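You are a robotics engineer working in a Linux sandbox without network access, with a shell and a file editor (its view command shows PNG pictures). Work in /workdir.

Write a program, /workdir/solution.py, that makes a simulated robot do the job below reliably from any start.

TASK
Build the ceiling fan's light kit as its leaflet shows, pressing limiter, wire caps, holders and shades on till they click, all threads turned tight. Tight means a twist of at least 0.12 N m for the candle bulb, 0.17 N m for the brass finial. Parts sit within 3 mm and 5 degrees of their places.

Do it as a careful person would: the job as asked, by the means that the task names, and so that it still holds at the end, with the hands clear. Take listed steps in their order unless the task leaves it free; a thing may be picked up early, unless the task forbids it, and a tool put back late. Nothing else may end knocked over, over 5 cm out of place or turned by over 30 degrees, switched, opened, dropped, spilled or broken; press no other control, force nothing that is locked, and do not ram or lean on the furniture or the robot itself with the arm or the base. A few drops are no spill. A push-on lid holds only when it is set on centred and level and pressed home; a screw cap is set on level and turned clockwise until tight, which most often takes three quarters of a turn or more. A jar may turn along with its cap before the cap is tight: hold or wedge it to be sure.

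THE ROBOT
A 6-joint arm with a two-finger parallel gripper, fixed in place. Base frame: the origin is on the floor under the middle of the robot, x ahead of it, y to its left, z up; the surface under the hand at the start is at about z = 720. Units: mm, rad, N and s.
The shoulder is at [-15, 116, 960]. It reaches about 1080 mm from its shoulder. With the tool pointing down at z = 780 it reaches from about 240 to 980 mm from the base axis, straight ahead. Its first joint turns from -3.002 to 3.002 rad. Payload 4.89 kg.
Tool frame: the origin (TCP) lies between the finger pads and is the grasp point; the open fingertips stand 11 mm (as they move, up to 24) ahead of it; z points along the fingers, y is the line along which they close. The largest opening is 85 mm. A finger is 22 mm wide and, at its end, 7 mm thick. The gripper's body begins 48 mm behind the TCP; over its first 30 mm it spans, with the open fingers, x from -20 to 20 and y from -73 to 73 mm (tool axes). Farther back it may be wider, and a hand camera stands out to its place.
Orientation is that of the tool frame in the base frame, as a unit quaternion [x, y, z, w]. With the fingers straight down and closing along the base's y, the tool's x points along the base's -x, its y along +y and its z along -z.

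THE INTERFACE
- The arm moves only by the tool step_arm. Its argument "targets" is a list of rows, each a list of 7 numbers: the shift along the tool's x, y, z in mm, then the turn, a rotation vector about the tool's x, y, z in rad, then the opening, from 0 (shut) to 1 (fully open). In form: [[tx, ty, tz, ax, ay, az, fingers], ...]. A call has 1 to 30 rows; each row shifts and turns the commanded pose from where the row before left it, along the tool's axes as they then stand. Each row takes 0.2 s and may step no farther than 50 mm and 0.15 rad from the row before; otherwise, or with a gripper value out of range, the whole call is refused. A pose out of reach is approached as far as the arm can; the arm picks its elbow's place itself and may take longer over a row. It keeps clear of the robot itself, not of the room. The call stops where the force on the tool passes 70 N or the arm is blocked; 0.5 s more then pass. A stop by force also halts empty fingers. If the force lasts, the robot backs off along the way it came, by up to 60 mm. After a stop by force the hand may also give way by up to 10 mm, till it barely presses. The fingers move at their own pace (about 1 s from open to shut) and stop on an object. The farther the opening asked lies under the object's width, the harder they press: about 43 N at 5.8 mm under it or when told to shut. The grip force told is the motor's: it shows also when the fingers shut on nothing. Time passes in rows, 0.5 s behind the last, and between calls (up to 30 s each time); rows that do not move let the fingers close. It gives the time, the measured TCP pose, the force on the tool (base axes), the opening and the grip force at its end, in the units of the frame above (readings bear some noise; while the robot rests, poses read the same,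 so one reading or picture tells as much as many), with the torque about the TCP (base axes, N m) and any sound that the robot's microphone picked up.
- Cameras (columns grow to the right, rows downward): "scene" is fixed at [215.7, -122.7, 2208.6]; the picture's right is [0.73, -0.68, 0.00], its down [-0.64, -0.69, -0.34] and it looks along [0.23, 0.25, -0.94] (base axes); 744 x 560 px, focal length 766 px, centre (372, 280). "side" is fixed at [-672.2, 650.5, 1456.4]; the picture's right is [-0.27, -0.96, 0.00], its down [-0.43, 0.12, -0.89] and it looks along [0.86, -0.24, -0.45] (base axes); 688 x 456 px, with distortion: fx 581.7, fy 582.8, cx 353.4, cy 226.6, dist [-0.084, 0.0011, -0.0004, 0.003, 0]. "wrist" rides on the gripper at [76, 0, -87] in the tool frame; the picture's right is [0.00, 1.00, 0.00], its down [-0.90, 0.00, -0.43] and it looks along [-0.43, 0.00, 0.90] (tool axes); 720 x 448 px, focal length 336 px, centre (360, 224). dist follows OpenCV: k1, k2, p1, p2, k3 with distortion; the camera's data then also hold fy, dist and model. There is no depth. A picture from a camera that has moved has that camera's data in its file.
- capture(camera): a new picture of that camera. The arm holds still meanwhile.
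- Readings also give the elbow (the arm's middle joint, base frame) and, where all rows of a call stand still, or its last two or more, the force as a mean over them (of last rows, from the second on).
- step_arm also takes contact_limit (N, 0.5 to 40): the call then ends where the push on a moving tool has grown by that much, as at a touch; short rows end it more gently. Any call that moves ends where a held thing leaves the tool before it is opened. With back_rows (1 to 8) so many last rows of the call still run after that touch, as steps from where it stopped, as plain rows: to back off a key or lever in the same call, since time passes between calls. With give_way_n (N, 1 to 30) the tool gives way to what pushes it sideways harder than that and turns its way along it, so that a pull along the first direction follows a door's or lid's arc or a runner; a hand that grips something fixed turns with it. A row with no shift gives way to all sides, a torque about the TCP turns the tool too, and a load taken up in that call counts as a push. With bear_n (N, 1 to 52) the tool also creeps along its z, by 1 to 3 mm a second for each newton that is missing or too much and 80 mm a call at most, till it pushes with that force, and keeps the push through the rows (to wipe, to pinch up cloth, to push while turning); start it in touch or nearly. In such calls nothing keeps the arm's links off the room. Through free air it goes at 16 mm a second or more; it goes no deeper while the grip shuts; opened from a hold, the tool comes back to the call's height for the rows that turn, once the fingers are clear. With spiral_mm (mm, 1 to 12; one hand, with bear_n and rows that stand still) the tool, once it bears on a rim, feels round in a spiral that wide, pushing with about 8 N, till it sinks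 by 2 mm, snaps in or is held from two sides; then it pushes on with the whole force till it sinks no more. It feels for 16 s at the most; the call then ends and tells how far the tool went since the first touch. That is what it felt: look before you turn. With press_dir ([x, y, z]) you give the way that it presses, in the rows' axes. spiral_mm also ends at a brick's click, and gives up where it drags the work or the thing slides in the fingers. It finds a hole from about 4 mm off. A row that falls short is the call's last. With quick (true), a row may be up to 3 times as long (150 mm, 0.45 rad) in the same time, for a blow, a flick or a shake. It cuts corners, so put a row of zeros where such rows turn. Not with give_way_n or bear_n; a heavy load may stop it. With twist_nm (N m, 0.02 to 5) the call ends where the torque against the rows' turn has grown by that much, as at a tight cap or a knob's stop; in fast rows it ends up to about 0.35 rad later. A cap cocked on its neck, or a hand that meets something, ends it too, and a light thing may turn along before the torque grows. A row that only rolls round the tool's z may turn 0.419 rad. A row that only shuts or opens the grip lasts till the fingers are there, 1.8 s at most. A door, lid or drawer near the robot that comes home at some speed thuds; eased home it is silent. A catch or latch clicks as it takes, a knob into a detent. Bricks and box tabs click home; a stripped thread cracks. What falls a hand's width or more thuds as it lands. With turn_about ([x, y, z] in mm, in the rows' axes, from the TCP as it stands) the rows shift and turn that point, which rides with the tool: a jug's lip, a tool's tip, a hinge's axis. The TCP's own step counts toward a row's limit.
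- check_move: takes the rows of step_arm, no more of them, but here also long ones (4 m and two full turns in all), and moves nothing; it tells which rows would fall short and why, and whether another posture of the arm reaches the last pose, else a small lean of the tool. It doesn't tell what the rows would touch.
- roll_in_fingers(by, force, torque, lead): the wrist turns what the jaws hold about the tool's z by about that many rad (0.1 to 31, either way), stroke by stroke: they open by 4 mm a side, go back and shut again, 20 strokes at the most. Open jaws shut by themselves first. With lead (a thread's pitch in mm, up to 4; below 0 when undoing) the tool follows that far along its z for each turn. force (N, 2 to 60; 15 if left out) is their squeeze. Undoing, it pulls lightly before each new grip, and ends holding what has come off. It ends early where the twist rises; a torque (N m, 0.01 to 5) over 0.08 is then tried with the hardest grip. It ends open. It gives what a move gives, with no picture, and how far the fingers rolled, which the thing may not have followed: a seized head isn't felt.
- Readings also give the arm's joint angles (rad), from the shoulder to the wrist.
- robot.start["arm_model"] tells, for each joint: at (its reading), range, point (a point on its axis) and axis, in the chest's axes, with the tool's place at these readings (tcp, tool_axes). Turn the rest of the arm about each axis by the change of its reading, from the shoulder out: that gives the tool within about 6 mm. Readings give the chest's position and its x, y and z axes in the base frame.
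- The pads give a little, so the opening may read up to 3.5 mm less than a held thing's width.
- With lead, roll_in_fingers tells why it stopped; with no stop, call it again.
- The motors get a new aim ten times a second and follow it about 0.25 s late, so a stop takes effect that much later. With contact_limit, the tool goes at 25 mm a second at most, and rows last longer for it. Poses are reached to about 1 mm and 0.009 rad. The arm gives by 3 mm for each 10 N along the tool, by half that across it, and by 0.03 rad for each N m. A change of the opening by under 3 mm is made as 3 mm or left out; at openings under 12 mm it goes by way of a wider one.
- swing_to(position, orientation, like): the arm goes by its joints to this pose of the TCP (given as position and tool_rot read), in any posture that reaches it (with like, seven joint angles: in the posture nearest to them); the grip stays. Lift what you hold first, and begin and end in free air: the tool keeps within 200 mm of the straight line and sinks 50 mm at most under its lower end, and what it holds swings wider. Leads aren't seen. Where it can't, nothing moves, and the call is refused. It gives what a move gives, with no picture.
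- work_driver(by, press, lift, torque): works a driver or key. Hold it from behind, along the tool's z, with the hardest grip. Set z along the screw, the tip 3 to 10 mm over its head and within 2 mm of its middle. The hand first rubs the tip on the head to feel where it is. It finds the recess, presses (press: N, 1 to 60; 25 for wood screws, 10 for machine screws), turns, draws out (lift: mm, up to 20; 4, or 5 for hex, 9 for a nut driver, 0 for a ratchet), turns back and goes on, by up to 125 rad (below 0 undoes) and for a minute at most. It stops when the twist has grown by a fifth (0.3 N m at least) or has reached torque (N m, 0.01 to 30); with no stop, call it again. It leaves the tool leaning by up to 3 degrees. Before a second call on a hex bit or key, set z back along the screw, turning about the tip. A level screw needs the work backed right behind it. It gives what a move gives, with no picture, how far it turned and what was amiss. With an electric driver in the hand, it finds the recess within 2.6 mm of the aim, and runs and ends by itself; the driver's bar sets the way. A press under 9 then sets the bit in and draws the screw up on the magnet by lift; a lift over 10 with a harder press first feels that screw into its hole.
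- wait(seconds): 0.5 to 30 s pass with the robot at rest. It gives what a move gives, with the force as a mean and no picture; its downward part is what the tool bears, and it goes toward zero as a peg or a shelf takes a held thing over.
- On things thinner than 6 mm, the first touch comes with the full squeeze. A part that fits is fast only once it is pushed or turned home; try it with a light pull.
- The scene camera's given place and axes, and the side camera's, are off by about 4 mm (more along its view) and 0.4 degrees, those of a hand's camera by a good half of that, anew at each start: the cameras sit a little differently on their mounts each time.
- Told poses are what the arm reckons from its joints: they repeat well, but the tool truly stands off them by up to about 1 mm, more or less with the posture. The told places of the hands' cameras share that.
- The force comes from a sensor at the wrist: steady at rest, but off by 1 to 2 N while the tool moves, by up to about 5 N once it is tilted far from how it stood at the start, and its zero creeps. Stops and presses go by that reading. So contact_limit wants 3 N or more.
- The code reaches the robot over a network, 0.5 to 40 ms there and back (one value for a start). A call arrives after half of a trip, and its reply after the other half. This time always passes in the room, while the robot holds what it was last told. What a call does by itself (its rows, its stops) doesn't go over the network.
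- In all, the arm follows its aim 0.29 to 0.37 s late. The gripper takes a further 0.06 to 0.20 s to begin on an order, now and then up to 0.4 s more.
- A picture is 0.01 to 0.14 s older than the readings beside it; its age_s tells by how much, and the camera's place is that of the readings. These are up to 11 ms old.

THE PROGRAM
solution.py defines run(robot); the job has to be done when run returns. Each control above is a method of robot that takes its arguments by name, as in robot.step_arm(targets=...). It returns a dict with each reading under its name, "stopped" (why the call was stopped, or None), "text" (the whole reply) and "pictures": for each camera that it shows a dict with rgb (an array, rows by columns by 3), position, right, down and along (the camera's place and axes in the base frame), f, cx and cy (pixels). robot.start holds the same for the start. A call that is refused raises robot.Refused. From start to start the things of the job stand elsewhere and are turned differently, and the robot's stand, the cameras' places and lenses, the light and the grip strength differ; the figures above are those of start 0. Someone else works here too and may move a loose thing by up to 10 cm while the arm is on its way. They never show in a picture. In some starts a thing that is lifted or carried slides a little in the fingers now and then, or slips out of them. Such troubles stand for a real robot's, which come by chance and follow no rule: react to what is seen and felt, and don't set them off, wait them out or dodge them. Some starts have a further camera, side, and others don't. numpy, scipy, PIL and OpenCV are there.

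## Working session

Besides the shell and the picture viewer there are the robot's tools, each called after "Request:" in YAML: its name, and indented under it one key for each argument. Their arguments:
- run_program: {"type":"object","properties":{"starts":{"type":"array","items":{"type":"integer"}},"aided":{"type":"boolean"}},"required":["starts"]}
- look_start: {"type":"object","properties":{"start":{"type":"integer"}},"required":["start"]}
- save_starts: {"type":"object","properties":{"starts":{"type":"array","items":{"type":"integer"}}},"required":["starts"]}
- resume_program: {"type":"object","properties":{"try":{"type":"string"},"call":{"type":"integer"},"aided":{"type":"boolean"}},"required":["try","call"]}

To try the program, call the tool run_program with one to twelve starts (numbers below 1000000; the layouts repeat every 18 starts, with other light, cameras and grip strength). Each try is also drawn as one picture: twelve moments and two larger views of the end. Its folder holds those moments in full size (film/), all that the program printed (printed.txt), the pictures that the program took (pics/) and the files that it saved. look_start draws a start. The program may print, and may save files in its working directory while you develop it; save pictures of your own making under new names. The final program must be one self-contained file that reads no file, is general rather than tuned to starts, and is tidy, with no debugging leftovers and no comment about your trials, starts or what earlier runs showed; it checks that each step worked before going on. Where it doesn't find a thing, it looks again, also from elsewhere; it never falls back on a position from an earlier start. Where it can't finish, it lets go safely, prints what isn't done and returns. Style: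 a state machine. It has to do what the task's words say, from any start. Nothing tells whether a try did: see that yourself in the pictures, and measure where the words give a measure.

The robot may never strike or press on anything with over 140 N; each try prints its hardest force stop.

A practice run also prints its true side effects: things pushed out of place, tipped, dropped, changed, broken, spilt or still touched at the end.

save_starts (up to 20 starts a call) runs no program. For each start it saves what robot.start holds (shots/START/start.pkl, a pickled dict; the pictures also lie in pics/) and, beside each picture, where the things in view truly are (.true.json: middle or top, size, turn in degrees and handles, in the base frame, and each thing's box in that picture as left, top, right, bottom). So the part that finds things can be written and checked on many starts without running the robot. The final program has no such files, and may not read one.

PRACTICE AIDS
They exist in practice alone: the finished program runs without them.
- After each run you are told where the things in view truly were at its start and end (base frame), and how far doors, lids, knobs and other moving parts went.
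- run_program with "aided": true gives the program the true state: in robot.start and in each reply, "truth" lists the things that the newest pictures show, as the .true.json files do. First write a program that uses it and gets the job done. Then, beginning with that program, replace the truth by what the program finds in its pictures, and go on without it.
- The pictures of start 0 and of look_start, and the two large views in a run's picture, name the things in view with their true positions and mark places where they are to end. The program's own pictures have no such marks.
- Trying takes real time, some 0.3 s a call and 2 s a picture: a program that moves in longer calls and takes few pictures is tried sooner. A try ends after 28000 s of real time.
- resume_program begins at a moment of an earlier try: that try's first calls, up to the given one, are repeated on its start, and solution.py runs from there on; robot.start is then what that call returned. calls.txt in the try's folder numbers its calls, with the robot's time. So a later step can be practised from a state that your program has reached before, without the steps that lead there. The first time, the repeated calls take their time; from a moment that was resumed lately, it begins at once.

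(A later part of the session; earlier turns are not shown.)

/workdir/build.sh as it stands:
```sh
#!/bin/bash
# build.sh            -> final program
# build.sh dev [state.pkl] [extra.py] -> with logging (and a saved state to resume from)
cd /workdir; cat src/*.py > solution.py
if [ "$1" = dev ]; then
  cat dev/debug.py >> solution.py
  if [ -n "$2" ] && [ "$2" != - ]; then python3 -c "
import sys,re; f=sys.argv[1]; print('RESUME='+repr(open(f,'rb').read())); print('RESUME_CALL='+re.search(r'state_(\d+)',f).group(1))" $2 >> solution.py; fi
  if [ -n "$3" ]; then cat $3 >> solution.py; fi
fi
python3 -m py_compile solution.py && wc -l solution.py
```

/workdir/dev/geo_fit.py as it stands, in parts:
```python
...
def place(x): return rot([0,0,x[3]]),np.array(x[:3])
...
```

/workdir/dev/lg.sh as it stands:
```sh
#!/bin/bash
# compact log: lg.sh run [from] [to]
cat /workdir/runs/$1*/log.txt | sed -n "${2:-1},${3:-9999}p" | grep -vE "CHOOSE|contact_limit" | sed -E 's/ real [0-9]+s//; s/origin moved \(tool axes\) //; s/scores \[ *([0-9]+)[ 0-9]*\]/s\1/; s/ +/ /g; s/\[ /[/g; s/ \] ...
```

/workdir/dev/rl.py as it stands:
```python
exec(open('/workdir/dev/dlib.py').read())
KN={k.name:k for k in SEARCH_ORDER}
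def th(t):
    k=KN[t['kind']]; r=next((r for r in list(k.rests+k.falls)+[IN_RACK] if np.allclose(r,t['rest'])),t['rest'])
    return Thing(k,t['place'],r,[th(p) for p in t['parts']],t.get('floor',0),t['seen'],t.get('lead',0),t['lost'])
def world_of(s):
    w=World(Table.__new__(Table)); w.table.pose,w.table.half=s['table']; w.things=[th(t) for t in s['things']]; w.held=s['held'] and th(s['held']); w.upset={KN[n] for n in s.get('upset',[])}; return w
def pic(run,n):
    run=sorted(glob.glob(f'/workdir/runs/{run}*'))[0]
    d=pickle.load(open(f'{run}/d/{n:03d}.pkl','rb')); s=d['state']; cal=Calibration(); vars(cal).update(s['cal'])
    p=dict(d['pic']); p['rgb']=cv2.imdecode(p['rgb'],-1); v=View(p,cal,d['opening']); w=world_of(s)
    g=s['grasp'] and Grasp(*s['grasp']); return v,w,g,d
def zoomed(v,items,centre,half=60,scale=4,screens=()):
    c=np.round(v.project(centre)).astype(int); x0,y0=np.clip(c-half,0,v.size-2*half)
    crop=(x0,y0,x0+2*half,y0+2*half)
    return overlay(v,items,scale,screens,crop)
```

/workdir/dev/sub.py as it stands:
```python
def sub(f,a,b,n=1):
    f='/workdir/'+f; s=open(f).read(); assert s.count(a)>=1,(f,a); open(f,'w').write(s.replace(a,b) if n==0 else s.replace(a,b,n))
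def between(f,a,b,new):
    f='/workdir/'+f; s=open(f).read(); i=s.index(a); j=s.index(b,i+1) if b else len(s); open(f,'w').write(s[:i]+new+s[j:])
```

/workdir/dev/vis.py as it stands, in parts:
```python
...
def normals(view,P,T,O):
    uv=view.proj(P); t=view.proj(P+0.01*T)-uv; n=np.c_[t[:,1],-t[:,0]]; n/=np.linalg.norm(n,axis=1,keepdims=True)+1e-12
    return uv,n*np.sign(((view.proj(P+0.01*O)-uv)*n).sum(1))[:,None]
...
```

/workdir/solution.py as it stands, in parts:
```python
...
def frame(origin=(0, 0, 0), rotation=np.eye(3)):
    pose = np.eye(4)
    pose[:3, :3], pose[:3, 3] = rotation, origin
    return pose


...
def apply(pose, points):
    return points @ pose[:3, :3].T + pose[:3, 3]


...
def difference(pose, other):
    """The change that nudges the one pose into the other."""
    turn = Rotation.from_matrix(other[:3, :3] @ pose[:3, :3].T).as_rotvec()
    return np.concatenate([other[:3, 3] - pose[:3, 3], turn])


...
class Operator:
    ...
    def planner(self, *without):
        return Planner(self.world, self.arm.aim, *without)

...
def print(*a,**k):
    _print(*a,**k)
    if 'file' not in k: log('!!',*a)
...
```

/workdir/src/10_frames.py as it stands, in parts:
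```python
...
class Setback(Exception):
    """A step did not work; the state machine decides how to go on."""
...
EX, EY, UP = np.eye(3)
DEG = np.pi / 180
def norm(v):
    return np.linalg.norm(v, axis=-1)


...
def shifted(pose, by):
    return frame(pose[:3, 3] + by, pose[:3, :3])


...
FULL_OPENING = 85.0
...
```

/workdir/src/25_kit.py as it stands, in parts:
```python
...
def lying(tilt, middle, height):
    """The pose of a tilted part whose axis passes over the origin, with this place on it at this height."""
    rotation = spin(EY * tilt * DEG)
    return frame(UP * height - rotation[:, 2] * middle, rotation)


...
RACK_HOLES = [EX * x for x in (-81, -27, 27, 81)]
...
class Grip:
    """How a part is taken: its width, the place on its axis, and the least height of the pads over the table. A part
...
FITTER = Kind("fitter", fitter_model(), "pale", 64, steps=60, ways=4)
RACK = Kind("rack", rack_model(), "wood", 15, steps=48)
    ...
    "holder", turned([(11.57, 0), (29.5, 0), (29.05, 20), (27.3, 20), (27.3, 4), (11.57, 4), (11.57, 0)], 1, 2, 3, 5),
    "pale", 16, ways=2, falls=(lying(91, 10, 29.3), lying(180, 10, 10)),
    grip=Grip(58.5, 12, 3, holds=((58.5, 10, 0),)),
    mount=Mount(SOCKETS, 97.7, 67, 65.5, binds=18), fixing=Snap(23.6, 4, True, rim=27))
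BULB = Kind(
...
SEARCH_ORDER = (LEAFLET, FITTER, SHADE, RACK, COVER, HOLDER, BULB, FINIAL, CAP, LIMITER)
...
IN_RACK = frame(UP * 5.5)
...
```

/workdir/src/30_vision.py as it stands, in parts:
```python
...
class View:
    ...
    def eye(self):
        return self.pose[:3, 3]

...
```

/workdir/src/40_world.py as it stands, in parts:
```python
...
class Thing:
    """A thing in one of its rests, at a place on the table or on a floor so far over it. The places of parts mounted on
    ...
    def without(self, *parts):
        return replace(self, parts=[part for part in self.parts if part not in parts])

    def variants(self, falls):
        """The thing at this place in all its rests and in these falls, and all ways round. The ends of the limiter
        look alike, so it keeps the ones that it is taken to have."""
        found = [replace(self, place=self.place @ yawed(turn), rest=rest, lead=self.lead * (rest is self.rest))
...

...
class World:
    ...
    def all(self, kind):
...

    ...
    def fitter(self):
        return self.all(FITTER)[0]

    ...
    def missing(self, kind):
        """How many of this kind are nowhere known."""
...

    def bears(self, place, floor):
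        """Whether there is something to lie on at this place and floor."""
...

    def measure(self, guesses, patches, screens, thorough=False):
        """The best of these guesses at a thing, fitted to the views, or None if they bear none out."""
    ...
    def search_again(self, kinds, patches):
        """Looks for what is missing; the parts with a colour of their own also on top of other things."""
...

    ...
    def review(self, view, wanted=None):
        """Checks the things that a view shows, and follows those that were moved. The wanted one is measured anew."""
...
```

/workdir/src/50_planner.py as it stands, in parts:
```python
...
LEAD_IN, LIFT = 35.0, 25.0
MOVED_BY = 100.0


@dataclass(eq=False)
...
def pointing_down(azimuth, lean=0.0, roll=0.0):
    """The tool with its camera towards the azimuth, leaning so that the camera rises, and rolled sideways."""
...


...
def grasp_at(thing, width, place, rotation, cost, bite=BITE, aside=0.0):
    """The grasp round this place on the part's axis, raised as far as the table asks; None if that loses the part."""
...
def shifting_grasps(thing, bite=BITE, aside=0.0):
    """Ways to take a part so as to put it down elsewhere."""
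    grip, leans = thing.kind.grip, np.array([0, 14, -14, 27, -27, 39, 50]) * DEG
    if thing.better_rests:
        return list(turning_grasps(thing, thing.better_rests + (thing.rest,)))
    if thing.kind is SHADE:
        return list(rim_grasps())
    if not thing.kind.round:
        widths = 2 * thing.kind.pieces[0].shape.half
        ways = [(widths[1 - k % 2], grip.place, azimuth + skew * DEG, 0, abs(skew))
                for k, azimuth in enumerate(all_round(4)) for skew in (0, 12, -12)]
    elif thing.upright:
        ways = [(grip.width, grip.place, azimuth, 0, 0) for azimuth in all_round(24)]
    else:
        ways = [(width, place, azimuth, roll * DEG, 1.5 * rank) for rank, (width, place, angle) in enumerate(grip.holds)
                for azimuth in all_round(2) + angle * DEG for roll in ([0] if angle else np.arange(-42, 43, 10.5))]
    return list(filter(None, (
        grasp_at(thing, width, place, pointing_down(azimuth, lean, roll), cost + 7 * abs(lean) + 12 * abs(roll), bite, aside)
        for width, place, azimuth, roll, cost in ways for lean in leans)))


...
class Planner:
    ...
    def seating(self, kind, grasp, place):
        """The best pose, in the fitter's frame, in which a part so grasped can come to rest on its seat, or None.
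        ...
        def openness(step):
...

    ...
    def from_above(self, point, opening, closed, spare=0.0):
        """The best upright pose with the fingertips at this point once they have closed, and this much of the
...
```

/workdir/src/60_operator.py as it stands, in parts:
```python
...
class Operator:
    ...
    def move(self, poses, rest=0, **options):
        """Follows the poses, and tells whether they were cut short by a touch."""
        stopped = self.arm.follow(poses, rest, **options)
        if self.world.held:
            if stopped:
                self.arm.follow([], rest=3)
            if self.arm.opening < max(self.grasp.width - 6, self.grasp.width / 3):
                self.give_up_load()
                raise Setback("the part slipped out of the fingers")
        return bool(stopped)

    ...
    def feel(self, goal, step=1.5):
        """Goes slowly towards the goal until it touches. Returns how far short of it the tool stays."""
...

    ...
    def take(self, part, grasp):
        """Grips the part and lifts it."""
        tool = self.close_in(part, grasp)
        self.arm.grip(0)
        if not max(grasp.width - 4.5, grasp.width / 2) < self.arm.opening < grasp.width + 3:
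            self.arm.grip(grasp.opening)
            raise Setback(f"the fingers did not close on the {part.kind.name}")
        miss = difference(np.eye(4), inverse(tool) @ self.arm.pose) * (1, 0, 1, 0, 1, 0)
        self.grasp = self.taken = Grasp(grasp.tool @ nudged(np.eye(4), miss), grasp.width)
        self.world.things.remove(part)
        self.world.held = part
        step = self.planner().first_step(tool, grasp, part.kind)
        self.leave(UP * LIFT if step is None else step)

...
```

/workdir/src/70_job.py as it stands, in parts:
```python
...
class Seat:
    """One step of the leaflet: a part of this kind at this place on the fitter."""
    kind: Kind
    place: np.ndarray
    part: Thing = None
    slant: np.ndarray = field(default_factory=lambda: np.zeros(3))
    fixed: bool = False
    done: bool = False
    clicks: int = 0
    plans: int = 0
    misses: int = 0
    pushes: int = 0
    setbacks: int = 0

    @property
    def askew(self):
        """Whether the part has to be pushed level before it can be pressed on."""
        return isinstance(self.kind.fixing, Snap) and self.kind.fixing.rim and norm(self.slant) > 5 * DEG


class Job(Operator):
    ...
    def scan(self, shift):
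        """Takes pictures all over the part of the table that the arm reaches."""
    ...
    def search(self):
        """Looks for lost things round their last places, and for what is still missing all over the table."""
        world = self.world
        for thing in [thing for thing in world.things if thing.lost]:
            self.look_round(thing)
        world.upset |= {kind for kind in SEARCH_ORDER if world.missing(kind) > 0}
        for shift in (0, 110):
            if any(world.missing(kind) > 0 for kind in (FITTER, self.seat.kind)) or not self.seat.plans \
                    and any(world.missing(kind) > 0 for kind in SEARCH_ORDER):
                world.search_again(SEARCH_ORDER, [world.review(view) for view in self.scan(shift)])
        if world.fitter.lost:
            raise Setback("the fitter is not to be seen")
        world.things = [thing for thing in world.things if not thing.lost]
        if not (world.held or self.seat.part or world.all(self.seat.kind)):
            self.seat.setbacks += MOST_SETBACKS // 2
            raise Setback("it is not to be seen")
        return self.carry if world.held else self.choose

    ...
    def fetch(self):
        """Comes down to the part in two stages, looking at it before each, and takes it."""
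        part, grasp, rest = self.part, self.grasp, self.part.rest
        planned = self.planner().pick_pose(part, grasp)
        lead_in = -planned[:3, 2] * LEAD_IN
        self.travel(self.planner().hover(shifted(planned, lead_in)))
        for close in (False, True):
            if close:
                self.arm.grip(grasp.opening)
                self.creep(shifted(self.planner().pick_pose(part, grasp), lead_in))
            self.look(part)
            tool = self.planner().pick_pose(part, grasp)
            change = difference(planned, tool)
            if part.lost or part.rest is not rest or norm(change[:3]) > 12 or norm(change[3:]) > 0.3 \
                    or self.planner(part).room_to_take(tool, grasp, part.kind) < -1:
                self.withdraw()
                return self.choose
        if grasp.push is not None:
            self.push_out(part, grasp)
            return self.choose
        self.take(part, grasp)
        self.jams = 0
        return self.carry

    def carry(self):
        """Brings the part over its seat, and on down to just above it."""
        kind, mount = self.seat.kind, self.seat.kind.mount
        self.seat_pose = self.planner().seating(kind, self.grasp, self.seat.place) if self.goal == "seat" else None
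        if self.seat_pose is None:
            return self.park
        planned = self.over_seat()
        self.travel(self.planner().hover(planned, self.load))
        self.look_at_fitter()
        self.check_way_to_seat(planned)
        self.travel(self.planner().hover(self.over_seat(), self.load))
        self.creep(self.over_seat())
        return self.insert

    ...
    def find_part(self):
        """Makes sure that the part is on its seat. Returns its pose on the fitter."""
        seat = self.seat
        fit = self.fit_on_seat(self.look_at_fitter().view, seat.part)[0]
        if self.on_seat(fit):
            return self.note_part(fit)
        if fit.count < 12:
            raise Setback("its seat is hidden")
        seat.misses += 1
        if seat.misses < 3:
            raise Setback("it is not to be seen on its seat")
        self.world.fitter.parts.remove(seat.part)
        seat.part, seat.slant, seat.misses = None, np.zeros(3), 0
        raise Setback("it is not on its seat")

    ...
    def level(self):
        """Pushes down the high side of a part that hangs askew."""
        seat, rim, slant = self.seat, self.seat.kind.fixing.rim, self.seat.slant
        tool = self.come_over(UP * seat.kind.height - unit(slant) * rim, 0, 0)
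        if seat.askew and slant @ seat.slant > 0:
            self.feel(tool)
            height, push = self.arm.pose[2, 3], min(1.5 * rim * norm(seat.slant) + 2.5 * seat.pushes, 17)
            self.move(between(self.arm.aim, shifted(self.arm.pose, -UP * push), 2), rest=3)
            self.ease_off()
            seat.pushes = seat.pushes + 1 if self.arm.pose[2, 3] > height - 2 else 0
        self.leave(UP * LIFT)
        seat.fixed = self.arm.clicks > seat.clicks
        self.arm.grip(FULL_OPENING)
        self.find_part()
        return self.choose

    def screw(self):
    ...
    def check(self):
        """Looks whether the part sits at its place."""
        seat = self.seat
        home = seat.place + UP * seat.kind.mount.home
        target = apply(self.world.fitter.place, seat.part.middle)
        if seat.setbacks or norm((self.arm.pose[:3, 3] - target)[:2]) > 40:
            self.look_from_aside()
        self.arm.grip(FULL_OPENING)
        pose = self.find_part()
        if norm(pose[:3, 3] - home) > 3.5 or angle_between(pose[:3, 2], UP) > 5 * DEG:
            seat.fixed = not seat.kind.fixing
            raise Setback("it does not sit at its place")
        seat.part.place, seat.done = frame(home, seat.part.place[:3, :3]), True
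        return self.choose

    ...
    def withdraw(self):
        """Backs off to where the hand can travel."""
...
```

```bash
cd /workdir; cp -r src dev/src_055; cat dev/sub.py; cat > /tmp/e.py <<'E'
exec(open('dev/sub.py').read())
sub('src/25_kit.py','''    "pale", 16, ways=2, falls=(lying(91, 10, 29.3), lying(180, 10, 10)),
    grip=Grip(58.5, 12, 3, holds=((58.5, 10, 0),)),
''','''    "pale", 16, grip=Grip(58.5, 12, 3),
''')
f='src/70_job.py'
sub(f,'''        world.upset |= {kind for kind in SEARCH_ORDER if world.missing(kind) > 0}
        for shift in (0, 110):
            if any(world.missing(kind) > 0 for kind in (FITTER, self.seat.kind)) or not self.seat.plans \\
                    and any(world.missing(kind) > 0 for kind in SEARCH_ORDER):
                world.search_again(SEARCH_ORDER, [world.review(view) for view in self.scan(shift)])
''','''        for shift in (0, 110):
            if any(world.missing(kind) > 0 for kind in ((FITTER, self.seat.kind) if self.seat.plans else SEARCH_ORDER)):
                world.search_again(SEARCH_ORDER, [world.review(view) for view in self.scan(shift)])
                world.upset |= {kind for kind in SEARCH_ORDER if world.missing(kind) > 0}
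''')
sub(f,'''    fixed: bool = False
    done''','''    rocks: bool = False
    fixed: bool = False
    done''')
sub(f,'''        """Whether the part has to be pushed level before it can be pressed on."""
        return isinstance(self.kind.fixing, Snap) and self.kind.fixing.rim and norm(self.slant) > 5 * DEG
''','''        """Whether the part has to be pushed level before it can be pressed on; that is no use if it merely rocks."""
        return isinstance(self.kind.fixing, Snap) and self.kind.fixing.rim and norm(self.slant) > 5 * DEG and not self.rocks
''')
sub(f,'''            self.withdraw()
            return self.choose
        if self.feel(shifted(tool, -UP * 5))''','''            self.withdraw()
            return self.choose
        seat.rocks = False
        if self.feel(shifted(tool, -UP * 5))''')
sub(f,'''        seat, rim, slant = self.seat, self.seat.kind.fixing.rim, self.seat.slant
''','''        seat, rim, slant, foot = self.seat, self.seat.kind.fixing.rim, self.seat.slant, self.seat.part.place[2, 3]
''')
sub(f,'''        self.arm.grip(FULL_OPENING)
        self.find_part()
        return self.choose
''','''        self.arm.grip(FULL_OPENING)
        seat.rocks = self.find_part()[2, 3] > foot - 2
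        return self.choose
''')
sub(f,'''            seat.fixed = not seat.kind.fixing
            raise Setback("it does not sit at its place")''','''            seat.fixed = not (seat.kind.fixing and seat.setbacks)
            raise Setback("it does not seem to sit at its place")''')
f='src/60_operator.py'
sub(f,'max(self.grasp.width - 6, self.grasp.width / 3)','max(self.grasp.width - 6, 1)')
sub(f,'max(grasp.width - 4.5, grasp.width / 2)','grasp.width - 4.5')
E
python3 /tmp/e.py; ./build.sh; cat dev/one.py dev/x.py; ls runs/055_start5/state_1* runs/055_start9/state_3*
```

```text
def sub(f,a,b,n=1):
    f='/workdir/'+f; s=open(f).read(); assert s.count(a)>=1,(f,a); open(f,'w').write(s.replace(a,b) if n==0 else s.replace(a,b,n))
def between(f,a,b,new):
    f='/workdir/'+f; s=open(f).read(); i=s.index(a); j=s.index(b,i+1) if b else len(s); open(f,'w').write(s[:i]+new+s[j:])
2234 solution.py
_ck=Job.check
def _check1(j):
    r=_ck(j)
    if j.seat.done: raise DevStop
    return r
_check1.__name__='check'; Job.check=_check1
LIMIT=9000; MAXSET=6
runs/055_start5/state_1022.pkl
runs/055_start5/state_1037.pkl
runs/055_start5/state_1067.pkl
runs/055_start5/state_1082.pkl
runs/055_start5/state_1098.pkl
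runs/055_start5/state_1103.pkl
runs/055_start5/state_1131.pkl
runs/055_start5/state_1148.pkl
runs/055_start5/state_119.pkl
runs/055_start5/state_122.pkl
runs/055_start5/state_137.pkl
runs/055_start5/state_151.pkl
runs/055_start5/state_165.pkl
runs/055_start5/state_179.pkl
runs/055_start5/state_194.pkl
runs/055_start9/state_316.pkl
runs/055_start9/state_317.pkl
runs/055_start9/state_351.pkl
runs/055_start9/state_352.pkl
runs/055_start9/state_376.pkl
runs/055_start9/state_378.pkl
runs/055_start9/state_381.pkl
runs/055_start9/state_384.pkl
runs/055_start9/state_387.pkl
runs/055_start9/state_390.pkl
runs/055_start9/state_393.pkl
```

```bash
cd /workdir; ./build.sh dev runs/055_start5/state_122.pkl dev/one.py
```

```text
2369 solution.py
```

Request:
resume_program:
  try: "055_start5"
  call: 122

```text
start 5: the program ran to its end; ended at 265 s after 45 calls; force stops 0; side effects: none; picture: runs/056_start5/film.png
truly, at the start (base frame, mm): fan light fitter middle [548.0, 281.0, 791.0], turned 57.0 degrees; hub cover middle [809.0, 106.0, 747.0], turned -51.0 degrees; shade holder middle [378.0, 155.0, 730.0], turned -54.0 degrees; candle bulb middle [410.0, 72.0, 738.0], turned -133.0 degrees; glass shade middle [205.0, 598.0, 768.0], turned -128.0 degrees; shade holder middle [528.0, 10.0, 730.0], turned -72.0 degrees; candle bulb middle [732.0, 201.0, 738.0], turned 42.0 degrees; glass shade middle [363.0, 536.0, 768.0], turned 113.0 degrees; shade holder middle [597.0, -73.0, 730.0], turned 114.0 degrees; candle bulb middle [687.0, -142.0, 738.0], turned 63.0 degrees; glass shade middle [300.0, 322.0, 768.0], turned -42.0 degrees; shade holder middle [871.0, -48.0, 730.0], turned -129.0 degrees; candle bulb middle [754.0, -215.0, 738.0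], turned -174.0 degrees; glass shade middle [179.0, 415.0, 768.0], turned -111.0 degrees; wire cap middle [415.0, 451.0, 727.0], turned 131.0 degrees; wire cap middle [438.0, 402.0, 727.0], turned -71.0 degrees
truly, at the end (base frame, mm): fan light fitter middle [547.0, 282.0, 791.0], turned 57.0 degrees; hub cover middle [809.0, 106.0, 747.0], turned -51.0 degrees; shade holder middle [656.0, 304.0, 796.0], turned 38.0 degrees; candle bulb middle [410.0, 72.0, 738.0], turned -133.0 degrees; glass shade middle [205.0, 598.0, 768.0], turned -128.0 degrees; shade holder middle [528.0, 10.0, 730.0], turned -72.0 degrees; candle bulb middle [732.0, 201.0, 738.0], turned 42.0 degrees; glass shade middle [363.0, 536.0, 768.0], turned 113.0 degrees; shade holder middle [597.0, -73.0, 730.0], turned 114.0 degrees; candle bulb middle [687.0, -142.0, 738.0], turned 63.0 degrees; glass shade middle [300.0, 322.0, 768.0], turned -42.0 degrees; shade holder middle [871.0, -48.0, 730.0], turned -129.0 degrees; candle bulb middle [754.0, -215.0, 738.0], turned -174.0 degrees; glass shade middle [179.0, 415.0, 768.0], turned -111.0 degrees; wire cap middle [415.0, 451.0, 727.0], turned 131.0 degrees; wire cap middle [438.0, 402.0, 727.0], turned -71.0 degrees
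dev stop
```

```bash
cd /workdir; W=140 dev/lg.sh 056_start5 | grep -v "saw fitter"; cat dev/t9.py | head -50; cat dev/t55.py
```

```text
c122 p0 SNAP holder
c126 p1 part off home [0.3 -0.1 14.1] tilt 18.1 102 0.69 260 
c133 p2 LEVEL holder
c136 p3 part off home [0.6 0.1 13.9] tilt 17.9 102 0.64 249 
c142 p4 feel short 7.5 F [1.9, 1.9, -0.1]
c143 p4 pushed [686.8 311.7 846.8] [3.7, 3.3, 13.6]
c148 p5 part off home [0.7 0 14.] tilt 18.1 102 0.67 258 
c148 p5 SNAP holder
c151 p6 part off home [0.3 -0.1 13.8] tilt 18.1 102 0.69 259 
c158 p7 feel short 16.4 F [0.0, 0.5, 1.5]
c159 p7 {'bear_n': 24} [656.1, 306.0, 829.3] F [-3.6, 1.3, 20.3] o 23.2 
c160 p7 {'bear_n': 32} [657.8, 306.3, 827.8] F [-0.1, 2.4, 30.7] o 23.5 
c161 p7 {'bear_n': 39} [660.3, 307.0, 825.9] F [3.5, 3.3, 37.5] o 24.5 
c162 p7 {'bear_n': 45} [656.7, 305.8, 813.7] F [-3.4, 0.1, 23.6] o 21.5 heard: snap
c165 p7 CHECK holder
c167 p8 part off home [0. 0 -0.3] tilt 0.6 6 0.73 250 
c167 p8 END real 173
# offline dry run of the planner: t9.py "code" layouts...
exec(open('/workdir/dev/rl.py').read())
L=pickle.load(open('/workdir/dev/layouts.pkl','rb'))
def dry(W,s):
    pose=frame((400,350,1050),pointing_down(np.pi)); log=[]; T0=time.time()
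    def go(P,goal,*a):
        if P.path(goal,*a) is None: log.append('NOPATH')
    for kind in BUILD_ORDER:
        F=W.fitter
        for place in sorted(kind.mount.places,key=lambda p:-norm(apply(F.place,p)[:2])):
            for attempt in range(7):
                stage='plan'
                try:
                    th,g,goal=next_move(W,pose,kind,place); k=th.kind
                    P=Planner(W,pose,th); tool=P.pick_pose(th,g); r1=P.room_to_take(tool,g,k); stage='to pick'
                    go(Planner(W,pose),P.way_out(tool,-tool[:3,2]*LEAD_IN)[-1],85); pose=P.way_out(tool,UP*25,g.load(k))[-1]; W.things.remove(th); P=Planner(W,pose)
                    stage='carry'
                    if goal=='seat':
                        t2=F.place@P.seating(kind,g,place)@g.tool; r2=P.access(t2,g,kind,UP*kind.mount.clear)
                        go(P,P.way_out(t2,UP*kind.mount.clear,g.load(kind))[-1],g.width,g.load(kind)); pose=P.way_out(t2,-t2[:3,2]*LEAD_IN)[-1]; stage='fix'
                        F.parts.append(Thing(kind,frame(place+UP*kind.mount.home))); fx=kind.fixing
                        if isinstance(fx,Snap) and not fx.held: pose=Planner(W,pose).hover(P.from_above(apply(F.place,place+UP*(kind.mount.rest+fx.top)),fx.opening,fx.opening))
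                        if isinstance(fx,Thread): pose=Planner(W,pose).hover(P.from_above(apply(F.place,place+UP*(kind.mount.rest+fx.tips)),g.opening,g.width,2.0))
                        if min(r1,r2)<1.5: log.append(f'{kind.name[-4:]}({r1:.0f},{r2:.0f})')
                        break
                    new,tn=P.parking(th,replace(g,tight=False),goal=='handy') or P.parking(th,g,False); t2=new.pose@tn@g.tool; go(P,P.way_out(t2,UP*25,g.load(k))[-1],g.width,g.load(k)); pose=P.way_out(t2,-t2[:3,2]*LEAD_IN)[-1]
                    W.things.append(new); log.append(f'{goal[0]}-{k.name[-4:]}')
                except Setback as e:
                    log.append(f'SETBACK {kind.name} {stage} {e}'); break
            else: log.append('LOOP '+kind.name)
    print(s,round(time.time()-T0),*log,flush=True)
if __name__=='__main__':
    exec(sys.argv[1])
    for s in map(int,sys.argv[2:]):
        if s in L: dry(world_of(L[s]),s)
# dry runs with one fallen part at a random place
exec(open('/workdir/dev/t9.py').read().split("if __name__")[0])
np.set_printoptions(precision=1,suppress=True)
for seed in range(*map(int,sys.argv[1:3])):
    rng=np.random.default_rng(seed); s=rng.choice(sorted(L)); w=world_of(L[s])
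    kind,rest=[(k,r) for k in BUILD_ORDER for r in k.falls][seed%12]
    for k in BUILD_ORDER[:BUILD_ORDER.index(kind)]:
        w.things=[t for t in w.things if t.kind is not k]; w.fitter.parts+=[Thing(k,frame(p+UP*k.mount.home)) for p in k.mount.places]
    t=w.all(kind)[rng.integers(kind.count)]; w.things=[q for q in w.things if q.kind is not kind or q is t]; old=t.place; t.rest=rest
    for _ in range(200):
        t.place=shifted(old@yawed(rng.uniform(0,7)),heading(rng.uniform(0,7))*rng.uniform(0,120)); pts=skin(t.pieces,4)
        if distances(w.screens(t),pts,80).min()>3 and w.table.inset(pts).min()>10 and norm(t.middle[:2]-SHOULDER[:2])<1000: break
    pose=frame((400,350,1050),pointing_down(np.pi)); out=[]; T0=time.time(); place=kind.mount.places[0]
    for _ in range(5):
        try: tg,g,goal=next_move(w,pose,kind,place)
        except Setback as e: out.append('SETBACK'); break
        if goal=='seat': out.append('seat'); break
        P=Planner(w,pose,tg); tool=P.pick_pose(tg,g)
        if g.push is not None: tg.place=shifted(tg.place,tool[:3,:3]@g.push); out.append('push'); continue
        if Planner(w,pose).path(P.way_out(tool,-tool[:3,2]*LEAD_IN)[-1],85) is None: out.append('NOPATH')
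        pose=P.way_out(tool,UP*25,g.load(tg.kind))[-1]; w.things.remove(tg); P=Planner(w,pose)
        new,tn=P.parking(tg,replace(g,tight=False),goal=='handy') or P.parking(tg,g,False); t2=new.pose@tn@g.tool
        if P.path(P.way_out(t2,UP*25,g.load(tg.kind))[-1],g.width,g.load(tg.kind)) is None: out.append('NOPATH2')
        pose=P.way_out(t2,-t2[:3,2]*LEAD_IN)[-1]; w.things.append(new)
        ln=lambda T:round(np.sign(T[2,0])*angle_between(T[:3,2],-UP)/DEG); tl=lambda q:round(angle_between(q.rest[:3,2],UP)/DEG)
        out.append(f"[{goal[0]} {tg.kind.name[-4:]} {tl(tg)}>{tl(new)} w{g.width:.0f} lean {ln(tool)}>{ln(t2)}]")
    else: out.append('LOOP')
    print(seed,kind.name,round(time.time()-T0),'s',*out,flush=True)
```

```bash
cd /workdir; sed -i 's/\[seed%12\]/[seed%10]/' dev/t55.py; (python3 dev/t9.py "" $(seq 0 17) > /tmp/t9.log 2>&1 &) ; (python3 dev/t55.py 0 40 > /tmp/t55.log 2>&1 &); cat src/10_frames.py; awk 'length>120 {print FILENAME":"FNR": "length}' src/*.py | wc -l;  awk 'length>125 {print FILENAME":"FNR": "length}' src/*.py
```

```text
"""Builds the light kit of a ceiling fan in the order of its leaflet.

All things are found and measured with the wrist camera, by fitting shape models to the edges in its
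pictures. Lengths are in mm, angles in rad, and poses are 4 x 4 matrices in the base frame.
"""
import functools
import itertools
from dataclasses import dataclass, field, replace

import cv2
import numpy as np
from scipy import ndimage
from scipy.spatial.transform import Rotation


class Setback(Exception):
    """A step did not work; the state machine decides how to go on."""


# ---------------------------------------------------------------------------------------------- frames

EX, EY, UP = np.eye(3)
DEG = np.pi / 180


def norm(v):
    return np.linalg.norm(v, axis=-1)


def unit(v):
    v = np.asarray(v, float)
    return v / np.maximum(norm(v), 1e-9)[..., None]


def heading(angle):
    return np.array([np.cos(angle), np.sin(angle), 0.0])


def bearing(v):
    return np.arctan2(v[1], v[0])


def spin(vector):
    return Rotation.from_rotvec(vector).as_matrix()


def axes(z, x):
    """The rotation with this z axis whose x axis lies nearest to x."""
    z = unit(z)
    x = unit(x - z * (x @ z))
    return np.column_stack([x, np.cross(z, x), z])


def frame(origin=(0, 0, 0), rotation=np.eye(3)):
    pose = np.eye(4)
    pose[:3, :3], pose[:3, 3] = rotation, origin
    return pose


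def inverse(pose):
    return frame(-pose[:3, :3].T @ pose[:3, 3], pose[:3, :3].T)


def apply(pose, points):
    return points @ pose[:3, :3].T + pose[:3, 3]


def shifted(pose, by):
    return frame(pose[:3, 3] + by, pose[:3, :3])


def yawed(angle, origin=(0, 0, 0)):
    return frame(origin, spin(UP * angle))


def nudged(pose, change):
    """The pose after a shift and a turn about its own origin, both along the outer axes."""
    return frame(pose[:3, 3] + change[:3], spin(change[3:]) @ pose[:3, :3])


def difference(pose, other):
    """The change that nudges the one pose into the other."""
    turn = Rotation.from_matrix(other[:3, :3] @ pose[:3, :3].T).as_rotvec()
    return np.concatenate([other[:3, 3] - pose[:3, 3], turn])


def between(pose, other, step, turn_step=0.14):
    """Evenly spaced poses after the one, up to the other."""
    change = difference(pose, other)
    count = int(max(norm(change[:3]) / step, norm(change[3:]) / turn_step)) + 1
    return [nudged(pose, change * k / count) for k in range(1, count + 1)]


def all_round(count):
    return np.arange(count) * 2 * np.pi / count


def angle_between(a, b):
    return np.arccos(np.clip(unit(a) @ unit(b), -1, 1))


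# ------------------------------------------------------------------------------------------ kinematics

SHOULDER = np.array([60.0, 0.0, 960.0])
UPPER_ARM, FOREARM, SIDE_STEP, WRIST, HAND = 425.0, 392.0, 134.0, 100.0, 242.1
NEAREST = 280.0
JOINT_LOW = np.array([-2.9, -0.25, 0.16, 0.6, 0.35, -2.98])
JOINT_HIGH = np.array([2.9, 1.9, 2.8, 4.25, 2.35, 2.98])


def arm_plane(swing):
    """The outward and the sideward direction of the arm at this angle of its first joint."""
    zero = np.zeros_like(swing)
    return np.stack([np.cos(swing), np.sin(swing), zero], -1), np.stack([-np.sin(swing), np.cos(swing), zero], -1)


def pitched(out, angle):
    return np.sin(angle)[..., None] * out + np.cos(angle)[..., None] * UP


def tool_at(joints):
    swing, lift, elbow, pitch, yaw, roll = joints
    out, side = arm_plane(swing)
    link = lift + elbow - pitch + np.pi / 2
    z = pitched(out, link + np.pi / 2) * np.sin(yaw) + side * np.cos(yaw)
    back = -pitched(out, link)
    end = SHOULDER + UPPER_ARM * pitched(out, lift) + FOREARM * pitched(out, lift + elbow) + SIDE_STEP * side
    return frame(end - WRIST * back + HAND * z, axes(z, back * np.cos(roll) + np.cross(z, back) * np.sin(roll)))


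def solve_arm(tools):
    """Joint angles for a stack of tool poses, whether they can be taken, and balls (centre, radius) round the links."""
    tools = np.asarray(tools)
    x, z = tools[:, :3, 0], tools[:, :3, 2]
    centre = tools[:, :3, 3] - HAND * z - SHOULDER
    radius = norm(centre[:, :2])
    swing = np.arctan2(centre[:, 1], centre[:, 0]) - np.arcsin(SIDE_STEP / np.maximum(radius, SIDE_STEP))
    out, side = arm_plane(swing)
    link = np.arctan2((z * out).sum(1), z[:, 2]) % (2 * np.pi) - np.pi / 2
    along = pitched(out, link)
    end = centre - WRIST * along
    far, high = (end * out).sum(1), end[:, 2]
    cosine = (far ** 2 + high ** 2 - UPPER_ARM ** 2 - FOREARM ** 2) / (2 * UPPER_ARM * FOREARM)
    elbow = np.arccos(np.clip(cosine, -1, 1))
    lift = np.arctan2(far, high) - np.arctan2(FOREARM * np.sin(elbow), UPPER_ARM + FOREARM * np.cos(elbow))
    roll = np.arctan2((x * np.cross(z, -along)).sum(1), -(x * along).sum(1))
    yaw = np.arccos(np.clip((z * side).sum(1), -1, 1))
    joints = np.stack([swing, lift, elbow, lift + elbow + np.pi / 2 - link, yaw, roll], -1)
    possible = (radius > NEAREST) & ((joints > JOINT_LOW) & (joints < JOINT_HIGH)).all(1)
    knee, first = UPPER_ARM * pitched(out, lift), end - SIDE_STEP * side
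    balls = [knee + (first - knee) * share for share in (0.0, 0.2, 0.4, 0.55, 0.7, 0.85)]
    balls += [knee + 138 * side] + [first + side * k for k in (-20, 25, 75)]
    balls += [end + along * k for k in (-25, 10, 50)] + [centre + z * k for k in (-25, 10, 50, 85)]
    radii = np.array([65, 52, 48, 46, 46, 46, 65] + [48] * 9 + [44], float)
    return joints, possible, np.stack(balls, 1) + SHOULDER, radii


def outward(pose):
    return unit((pose[:3, 3] - SHOULDER) * (1, 1, 0))


FULL_OPENING = 85.0


def tip_ahead(opening):
    """How far the fingertips stand ahead of the TCP; they swing forward as they close."""
    return np.sqrt(57.3 ** 2 - (opening / 2 - 5.7) ** 2) - 32.9


# ------------------------------------------------------------------------------------------ arm driver

def tool_pose(reading):
    return frame(reading["position"], Rotation.from_quat(reading["tool_rot"]).as_matrix())


class Arm:
    """Moves the tool through absolute poses and keeps track of the pose that the robot aims at."""

    def __init__(self, robot):
        self.robot = robot
        self.reading = robot.start
        self.pose = self.aim = tool_pose(robot.start)
        self.width = min(robot.start["opening"], FULL_OPENING)
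        self.clicks = 0

    @property
    def opening(self):
        return self.reading["opening"]

    def take(self, reading, yielded):
        self.reading, self.pose = reading, tool_pose(reading)
        heard = reading["text"].partition("heard")[2].partition("\n")[0]
        self.clicks += heard.count("snap") + heard.count("click") - heard.count("pop")
        error = difference(self.aim, self.pose)
        error[:3] *= 1.0 if yielded or norm(error[:3]) > 1.6 else 0.25
        error[3:] *= 1.0 if norm(error[3:]) > 0.016 else 0.1
        self.aim = nudged(self.aim, error)

    def follow(self, poses, rest=0, **options):
        """Goes through the poses, one to a row. Returns why it was stopped, or None."""
        poses = list(poses)
        poses += [poses[-1] if poses else self.aim] * rest
        for first in range(0, len(poses), 30):
            stretch = [self.aim] + poses[first:first + 30]
            steps = np.array([difference(np.eye(4), inverse(a) @ b) for a, b in zip(stretch, stretch[1:])])
            rows = [step + [self.width / FULL_OPENING] for step in steps.tolist()]
            if norm(steps[:, :3]).sum() > 25 and self.robot.check_move(targets=rows).get("would fall short"):
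                raise Setback("the arm cannot follow the path")
            self.aim = stretch[-1]
            reading = self.robot.step_arm(targets=rows, **options)
            self.take(reading, bool(reading["stopped"]) or "bear_n" in options)
            if reading["stopped"]:
                return reading["stopped"]
        return None

    def go(self, pose, step=40.0, **options):
        return self.follow(between(self.aim, pose, step), **options)

    def grip(self, width):
        self.width = float(np.clip(width, 0, FULL_OPENING))
        self.follow([self.aim])
18
src/40_world.py:210: 126
src/70_job.py:268: 129
```

```bash
cd /workdir; awk 'length>120 {print FILENAME":"FNR": "$0}' src/*.py; python3 -m pyflakes solution.py 2>&1 | head
```

```text
src/20_shapes.py:30:                 facing = np.column_stack([out @ eye - r, np.full(len(turn), eye[2] - z)]) @ self.normals[[k - 1, k]].T > 0
src/20_shapes.py:110:         grid = np.array(list(itertools.product(*(np.linspace(-1, 1, int(2 * half / spacing) + 2) for half in self.half))))
src/25_kit.py:154:     "bulb", turned([(0, -2.5), (5.35, 0), (5.35, 18.95), (6.7, 18.95), (11.2, 26), (15.6, 34.6), (16.7, 39), (17.4, 46.4),
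src/30_vision.py:48:         self.slopes = [np.round(cv2.Scharr(smooth, -1, dx, 1 - dx, scale=1 / 32) / level).astype(np.int16) for dx in (1, 0)]
src/30_vision.py:206:         pull = stiffness @ np.concatenate([level, difference(calibration.correction, np.eye(4)), [1 - calibration.zoom]])
src/40_world.py:66:             places += [self.place @ yawed(-turn * DEG, socket) @ frame(-socket) for socket in SOCKETS for turn in (4, 8)]
src/40_world.py:103:         known = [thing for thing in self.things if not thing.lost] + [part for thing in self.things for part in thing.parts]
src/40_world.py:142:             groups += [[Thing(kind, rack.place @ frame(hole), IN_RACK)] for rack in self.all(RACK) for hole in RACK_HOLES]
src/40_world.py:210:             doubts = thing.variants(falls) if thing is wanted and thing.kind.grip and (falls or thing.seen_from > 260) else []
src/50_planner.py:129:         grasp_at(thing, width, place, pointing_down(azimuth, lean, roll), cost + 7 * abs(lean) + 12 * abs(roll), bite, aside)
src/50_planner.py:163:         self.pieces = [piece for thing in world.things if thing not in without for piece in thing.without(*without).pieces]
src/50_planner.py:333:         steps.sort(key=lambda step: (not self.world.bears(shifted(thing.place, 1.2 * step), thing.floor), -openness(step)))
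src/50_planner.py:367:         for lift, pull in ((0, 0), (0, 60), (0, -60), (60, 30), (60, 120), (60, -120), (140, 80), (140, 200), (230, 200)):
src/50_planner.py:373:             poses = [pose for a, b in zip(keys, keys[1:]) if norm(difference(a, b)) > 1e-3 for pose in between(a, b, 35)]
src/70_job.py:27:         return isinstance(self.kind.fixing, Snap) and self.kind.fixing.rim and norm(self.slant) > 5 * DEG and not self.rocks
src/70_job.py:67:             angles = [(share * tilt * DEG, front + (azimuth + turn) * DEG) for share in (1, 0.6) for turn in (0, 20, -20)]
src/70_job.py:123:         """Finds out whether a part that slipped out of the fingers has fallen onto its seat; if so, it is left there."""
src/70_job.py:268:         planned = self.planner(seat.part).from_above(apply(fitter.place, seat.part.place[:3, 3] + point), opening, closed, spare)
python3.13: No module named pyflakes
```

```bash
cd /workdir; sed -n '24,34p;106,113p' src/20_shapes.py; sed -n '44,50p;203,208p' src/30_vision.py; sed -n 152,157p src/25_kit.py
```

```text
        """Points on the creases and outlines that face the eye, and their tangents."""
        points, tangents = [np.zeros((0, 3))], [np.zeros((0, 3))]
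        for k, (r, z) in enumerate(self.start):
            if r > 0:
                turn = np.linspace(0, 2 * np.pi, max(8, int(2 * np.pi * r / spacing)), endpoint=False)
                out, tangent = arm_plane(turn)
                facing = np.column_stack([out @ eye - r, np.full(len(turn), eye[2] - z)]) @ self.normals[[k - 1, k]].T > 0
                keep = facing.any(1) if k in self.creases else facing[:, 0] != facing[:, 1]
                points.append(out[keep] * r + UP * z)
                tangents.append(tangent[keep])
            (dr, dz), (nr, nz) = self.run[k], self.normals[k]
        beyond = np.abs(points - self.centre) - self.half
        return norm(np.maximum(beyond, 0)) + np.minimum(beyond.max(1), 0)

    def skin(self, spacing):
        grid = np.array(list(itertools.product(*(np.linspace(-1, 1, int(2 * half / spacing) + 2) for half in self.half))))
        return self.centre + grid[np.abs(grid).max(1) == 1] * self.half


        self.told, self.calibration = camera_pose(picture), calibration or Calibration()
        self.hand = [] if opening is None else placed(finger_model(opening), self.tool)
        smooth = self.smooth()
        level = (cv2.blur(smooth.mean(2), (5, 5))[..., None] + 25) * self.SLOPE_UNIT
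        self.slopes = [np.round(cv2.Scharr(smooth, -1, dx, 1 - dx, scale=1 / 32) / level).astype(np.int16) for dx in (1, 0)]

    def smooth(self, blur=0.7):
            matches.append(trace.match(pose, reach))
        rows, (offsets, trust) = np.concatenate(rows), np.concatenate(matches, 1)
        level = np.concatenate([np.zeros(3), np.cross(pose[:3, 2], UP)])
        pull = stiffness @ np.concatenate([level, difference(calibration.correction, np.eye(4)), [1 - calibration.zoom]])
        change = np.zeros(13)
        for repeat in range(4):
    mount=Mount(SOCKETS, 97.7, 67, 65.5, binds=18), fixing=Snap(23.6, 4, True, rim=27))
BULB = Kind(
    "bulb", turned([(0, -2.5), (5.35, 0), (5.35, 18.95), (6.7, 18.95), (11.2, 26), (15.6, 34.6), (16.7, 39), (17.4, 46.4),
                    (16.4, 58.4), (11.85, 74.6), (5.9, 87.5), (2, 92.4), (0, 92.4)]),
    "pale", 17, steps=24, ways=2, rests=(lying(94.9, 46.4, 17.1),),
    grip=Grip(34.5, 46.4, 2.5, (44, 52, 35, 26), ((34.5, 46.4, 0), (10.6, 6, 0))),
```

```bash
cd /workdir; cat > /tmp/e.py <<'E'
exec(open('dev/sub.py').read())
f='src/20_shapes.py'
sub(f,'''                facing = np.column_stack([out @ eye - r, np.full(len(turn), eye[2] - z)]) @ self.normals[[k - 1, k]].T > 0
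''','''                rays = np.column_stack([out @ eye - r, np.full(len(turn), eye[2] - z)])
                facing = rays @ self.normals[[k - 1, k]].T > 0
''')
sub(f,'''        grid = np.array(list(itertools.product(*(np.linspace(-1, 1, int(2 * half / spacing) + 2) for half in self.half))))
''','''        ticks = [np.linspace(-1, 1, int(2 * half / spacing) + 2) for half in self.half]
        grid = np.array(list(itertools.product(*ticks)))
''')
f='src/25_kit.py'
sub(f,'''(15.6, 34.6), (16.7, 39), (17.4, 46.4),
                    (16.4''','''(15.6, 34.6), (16.7, 39),
                    (17.4, 46.4), (16.4''')
f='src/30_vision.py'
sub(f,'''/ level).astype(np.int16) for dx in (1, 0)]''','''/ level).astype(np.int16)
                       for dx in (1, 0)]''')
sub(f,'''        pull = stiffness @ np.concatenate([level, difference(calibration.correction, np.eye(4)), [1 - calibration.zoom]])
''','''        as_told = difference(calibration.correction, np.eye(4))
        pull = stiffness @ np.concatenate([level, as_told, [1 - calibration.zoom]])
''')
f='src/40_world.py'
sub(f,'''@ frame(-socket) for socket in SOCKETS for turn in (4, 8)]''','''@ frame(-socket)
                       for socket in SOCKETS for turn in (4, 8)]''')
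sub(f,'''        known = [thing for thing in self.things if not thing.lost] + [part for thing in self.things for part in thing.parts]
        return kind.count - sum(thing.kind is kind for thing in known + [self.held] * bool(self.held))
''','''        loose = [thing for thing in self.things if not thing.lost]
        mounted = [part for thing in self.things for part in thing.parts]
        return kind.count - sum(thing.kind is kind for thing in loose + mounted + [self.held] * bool(self.held))
''')
sub(f,'''            groups += [[Thing(kind, rack.place @ frame(hole), IN_RACK)] for rack in self.all(RACK) for hole in RACK_HOLES]
''','''            groups += [[Thing(kind, rack.place @ frame(hole), IN_RACK)]
                       for rack in self.all(RACK) for hole in RACK_HOLES]
''')
sub(f,'''            doubts = thing.variants(falls) if thing is wanted and thing.kind.grip and (falls or thing.seen_from > 260) else []
            found = self.measure([thing] + doubts, [patch], screens, thorough=thing is wanted)
''','''            in_doubt = thing is wanted and thing.kind.grip and (falls or thing.seen_from > 260)
            guesses = [thing] + (thing.variants(falls) if in_doubt else [])
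            found = self.measure(guesses, [patch], screens, thorough=thing is wanted)
''')
f='src/50_planner.py'
sub(f,'''    return list(filter(None, (
        grasp_at(thing, width, place, pointing_down(azimuth, lean, roll), cost + 7 * abs(lean) + 12 * abs(roll), bite, aside)
        for width, place, azimuth, roll, cost in ways for lean in leans)))
''','''    grasps = [grasp_at(thing, width, place, pointing_down(azimuth, lean, roll),
                       cost + 7 * abs(lean) + 12 * abs(roll), bite, aside)
              for width, place, azimuth, roll, cost in ways for lean in leans]
    return [grasp for grasp in grasps if grasp]
''')
sub(f,'''if thing not in without for piece in thing.without(*without).pieces]''','''if thing not in without
                       for piece in thing.without(*without).pieces]''')
sub(f,'''        steps.sort(key=lambda step: (not self.world.bears(shifted(thing.place, 1.2 * step), thing.floor), -openness(step)))
''','''        steps.sort(key=lambda step: (not self.world.bears(shifted(thing.place, 1.2 * step), thing.floor),
                                     -openness(step)))
''')
sub(f,'''        for lift, pull in ((0, 0), (0, 60), (0, -60), (60, 30), (60, 120), (60, -120), (140, 80), (140, 200), (230, 200)):
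''','''        for lift, pull in DETOURS:
''')
sub(f,'''MOVED_BY = 100.0
''','''MOVED_BY = 100.0
DETOURS = ((0, 0), (0, 60), (0, -60), (60, 30), (60, 120), (60, -120), (140, 80), (140, 200), (230, 200))
''')
sub(f,'''if norm(difference(a, b)) > 1e-3 for pose in between(a, b, 35)]''','''if norm(difference(a, b)) > 1e-3
                     for pose in between(a, b, 35)]''')
f='src/70_job.py'
sub(f,'''        return isinstance(self.kind.fixing, Snap) and self.kind.fixing.rim and norm(self.slant) > 5 * DEG and not self.rocks
''','''        fixing = self.kind.fixing
        return isinstance(fixing, Snap) and fixing.rim and norm(self.slant) > 5 * DEG and not self.rocks
''')
sub(f,'''(azimuth + turn) * DEG) for share in (1, 0.6) for turn in (0, 20, -20)]''','''(azimuth + turn) * DEG)
                      for share in (1, 0.6) for turn in (0, 20, -20)]''')
sub(f,'''"""Finds out whether a part that slipped out of the fingers has fallen onto its seat; if so, it is left there."""''','''"""Tells whether a part that slipped out of the fingers has fallen onto its seat; if so, it is left there."""''')
sub(f,'''        planned = self.planner(seat.part).from_above(apply(fitter.place, seat.part.place[:3, 3] + point), opening, closed, spare)
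''','''        tips = apply(fitter.place, seat.part.place[:3, 3] + point)
        planned = self.planner(seat.part).from_above(tips, opening, closed, spare)
''')
E
python3 /tmp/e.py; awk 'length>120 {print FILENAME":"FNR": "$0}' src/*.py; ./build.sh; cat > /tmp/unused.py <<'E'
import ast,re,collections
s=open('/workdir/solution.py').read(); t=ast.parse(s)
w=collections.Counter(re.findall(r'[A-Za-z_]\w*',s))
for n in ast.walk(t):
    if isinstance(n,(ast.FunctionDef,ast.ClassDef)) and w[n.name]<2: print('unused',n.name)
    if isinstance(n,ast.Name) and isinstance(n.ctx,ast.Store) and w[n.id]<2: print('unused var',n.id,n.lineno)
    if isinstance(n,ast.FunctionDef):
        st={m.id for m in ast.walk(n) if isinstance(m,ast.Name) and isinstance(m.ctx,ast.Store)}|{a.arg for a in n.args.args}
        ld={m.id for m in ast.walk(n) if isinstance(m,ast.Name) and isinstance(m.ctx,ast.Load)}
        if st-ld-{'_','self'}: print(n.name,st-ld-{'_','self'})
E
python3 /tmp/unused.py; sleep 240; cat /tmp/t9.log; grep -vc "seat$" /tmp/t55.log; grep -v "seat$" /tmp/t55.log; wc -l /tmp/t55.log
```

```text
2250 solution.py
unused __post_init__
unused __len__
carry {'mount'}
0 8 h- cap  cap(6,1) h- cap  cap(6,1) h-bulb h-bulb
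1 8 h-iter  cap(6,1)  cap(6,1) h-nial h-lder bulb(3,1) h-bulb
2 7  cap(6,1) h- cap  cap(6,1) h-bulb
3 8 h- cap  cap(6,1) h- cap  cap(6,1) h-bulb h-bulb
4 6 h- cap  cap(6,1) h- cap  cap(6,1) h-bulb
5 7 h- cap  cap(6,1) h- cap  cap(6,1) h-bulb
6 8 h-iter  cap(6,1) h- cap  cap(6,1) h-nial h-bulb h-bulb
7 6  cap(6,1)  cap(6,1) h-bulb h-bulb h-bulb
8 7  cap(3,1) h- cap  cap(6,1) h-bulb h-bulb
9 11 h-iter h- cap  cap(6,1) h- cap  cap(6,1) h-nial h-bulb h-bulb h-bulb h-bulb
11 8 h- cap  cap(6,1) h- cap  cap(6,1) h-nial h-bulb h-bulb h-bulb
12 7 h- cap  cap(6,1) h- cap  cap(6,1) h-over h-nial h-lder h-bulb
13 9 h-iter h- cap  cap(6,1) h- cap  cap(6,1) h-bulb h-bulb
14 8 h-iter  cap(6,1)  cap(6,1) h-nial h-lder h-bulb h-bulb h-bulb
15 7  cap(6,1) h- cap  cap(6,1) h-over h-bulb h-bulb
16 8 h- cap  cap(6,1) h- cap  cap(6,1) h-nial h-bulb h-bulb h-bulb
17 9 h- cap  cap(6,1) h- cap  cap(6,1) h-over h-nial h-lder
3
25 cover 0 s SETBACK
34 cover 0 s SETBACK
35 cover 0 s SETBACK
40 /tmp/t55.log
```

```bash
cd /workdir; cat > /tmp/e.py <<'E'
exec(open('dev/sub.py').read())
sub('src/70_job.py','''        kind, mount = self.seat.kind, self.seat.kind.mount
        self.seat_pose = self.planner().seating(kind, self.grasp, self.seat.place) if self.goal == "seat" else None
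''','''        seat = self.seat
        self.seat_pose = self.planner().seating(seat.kind, self.grasp, seat.place) if self.goal == "seat" else None
''')
E
python3 /tmp/e.py; ./build.sh dev; cp -r src dev/src_057
```

```text
2377 solution.py
```

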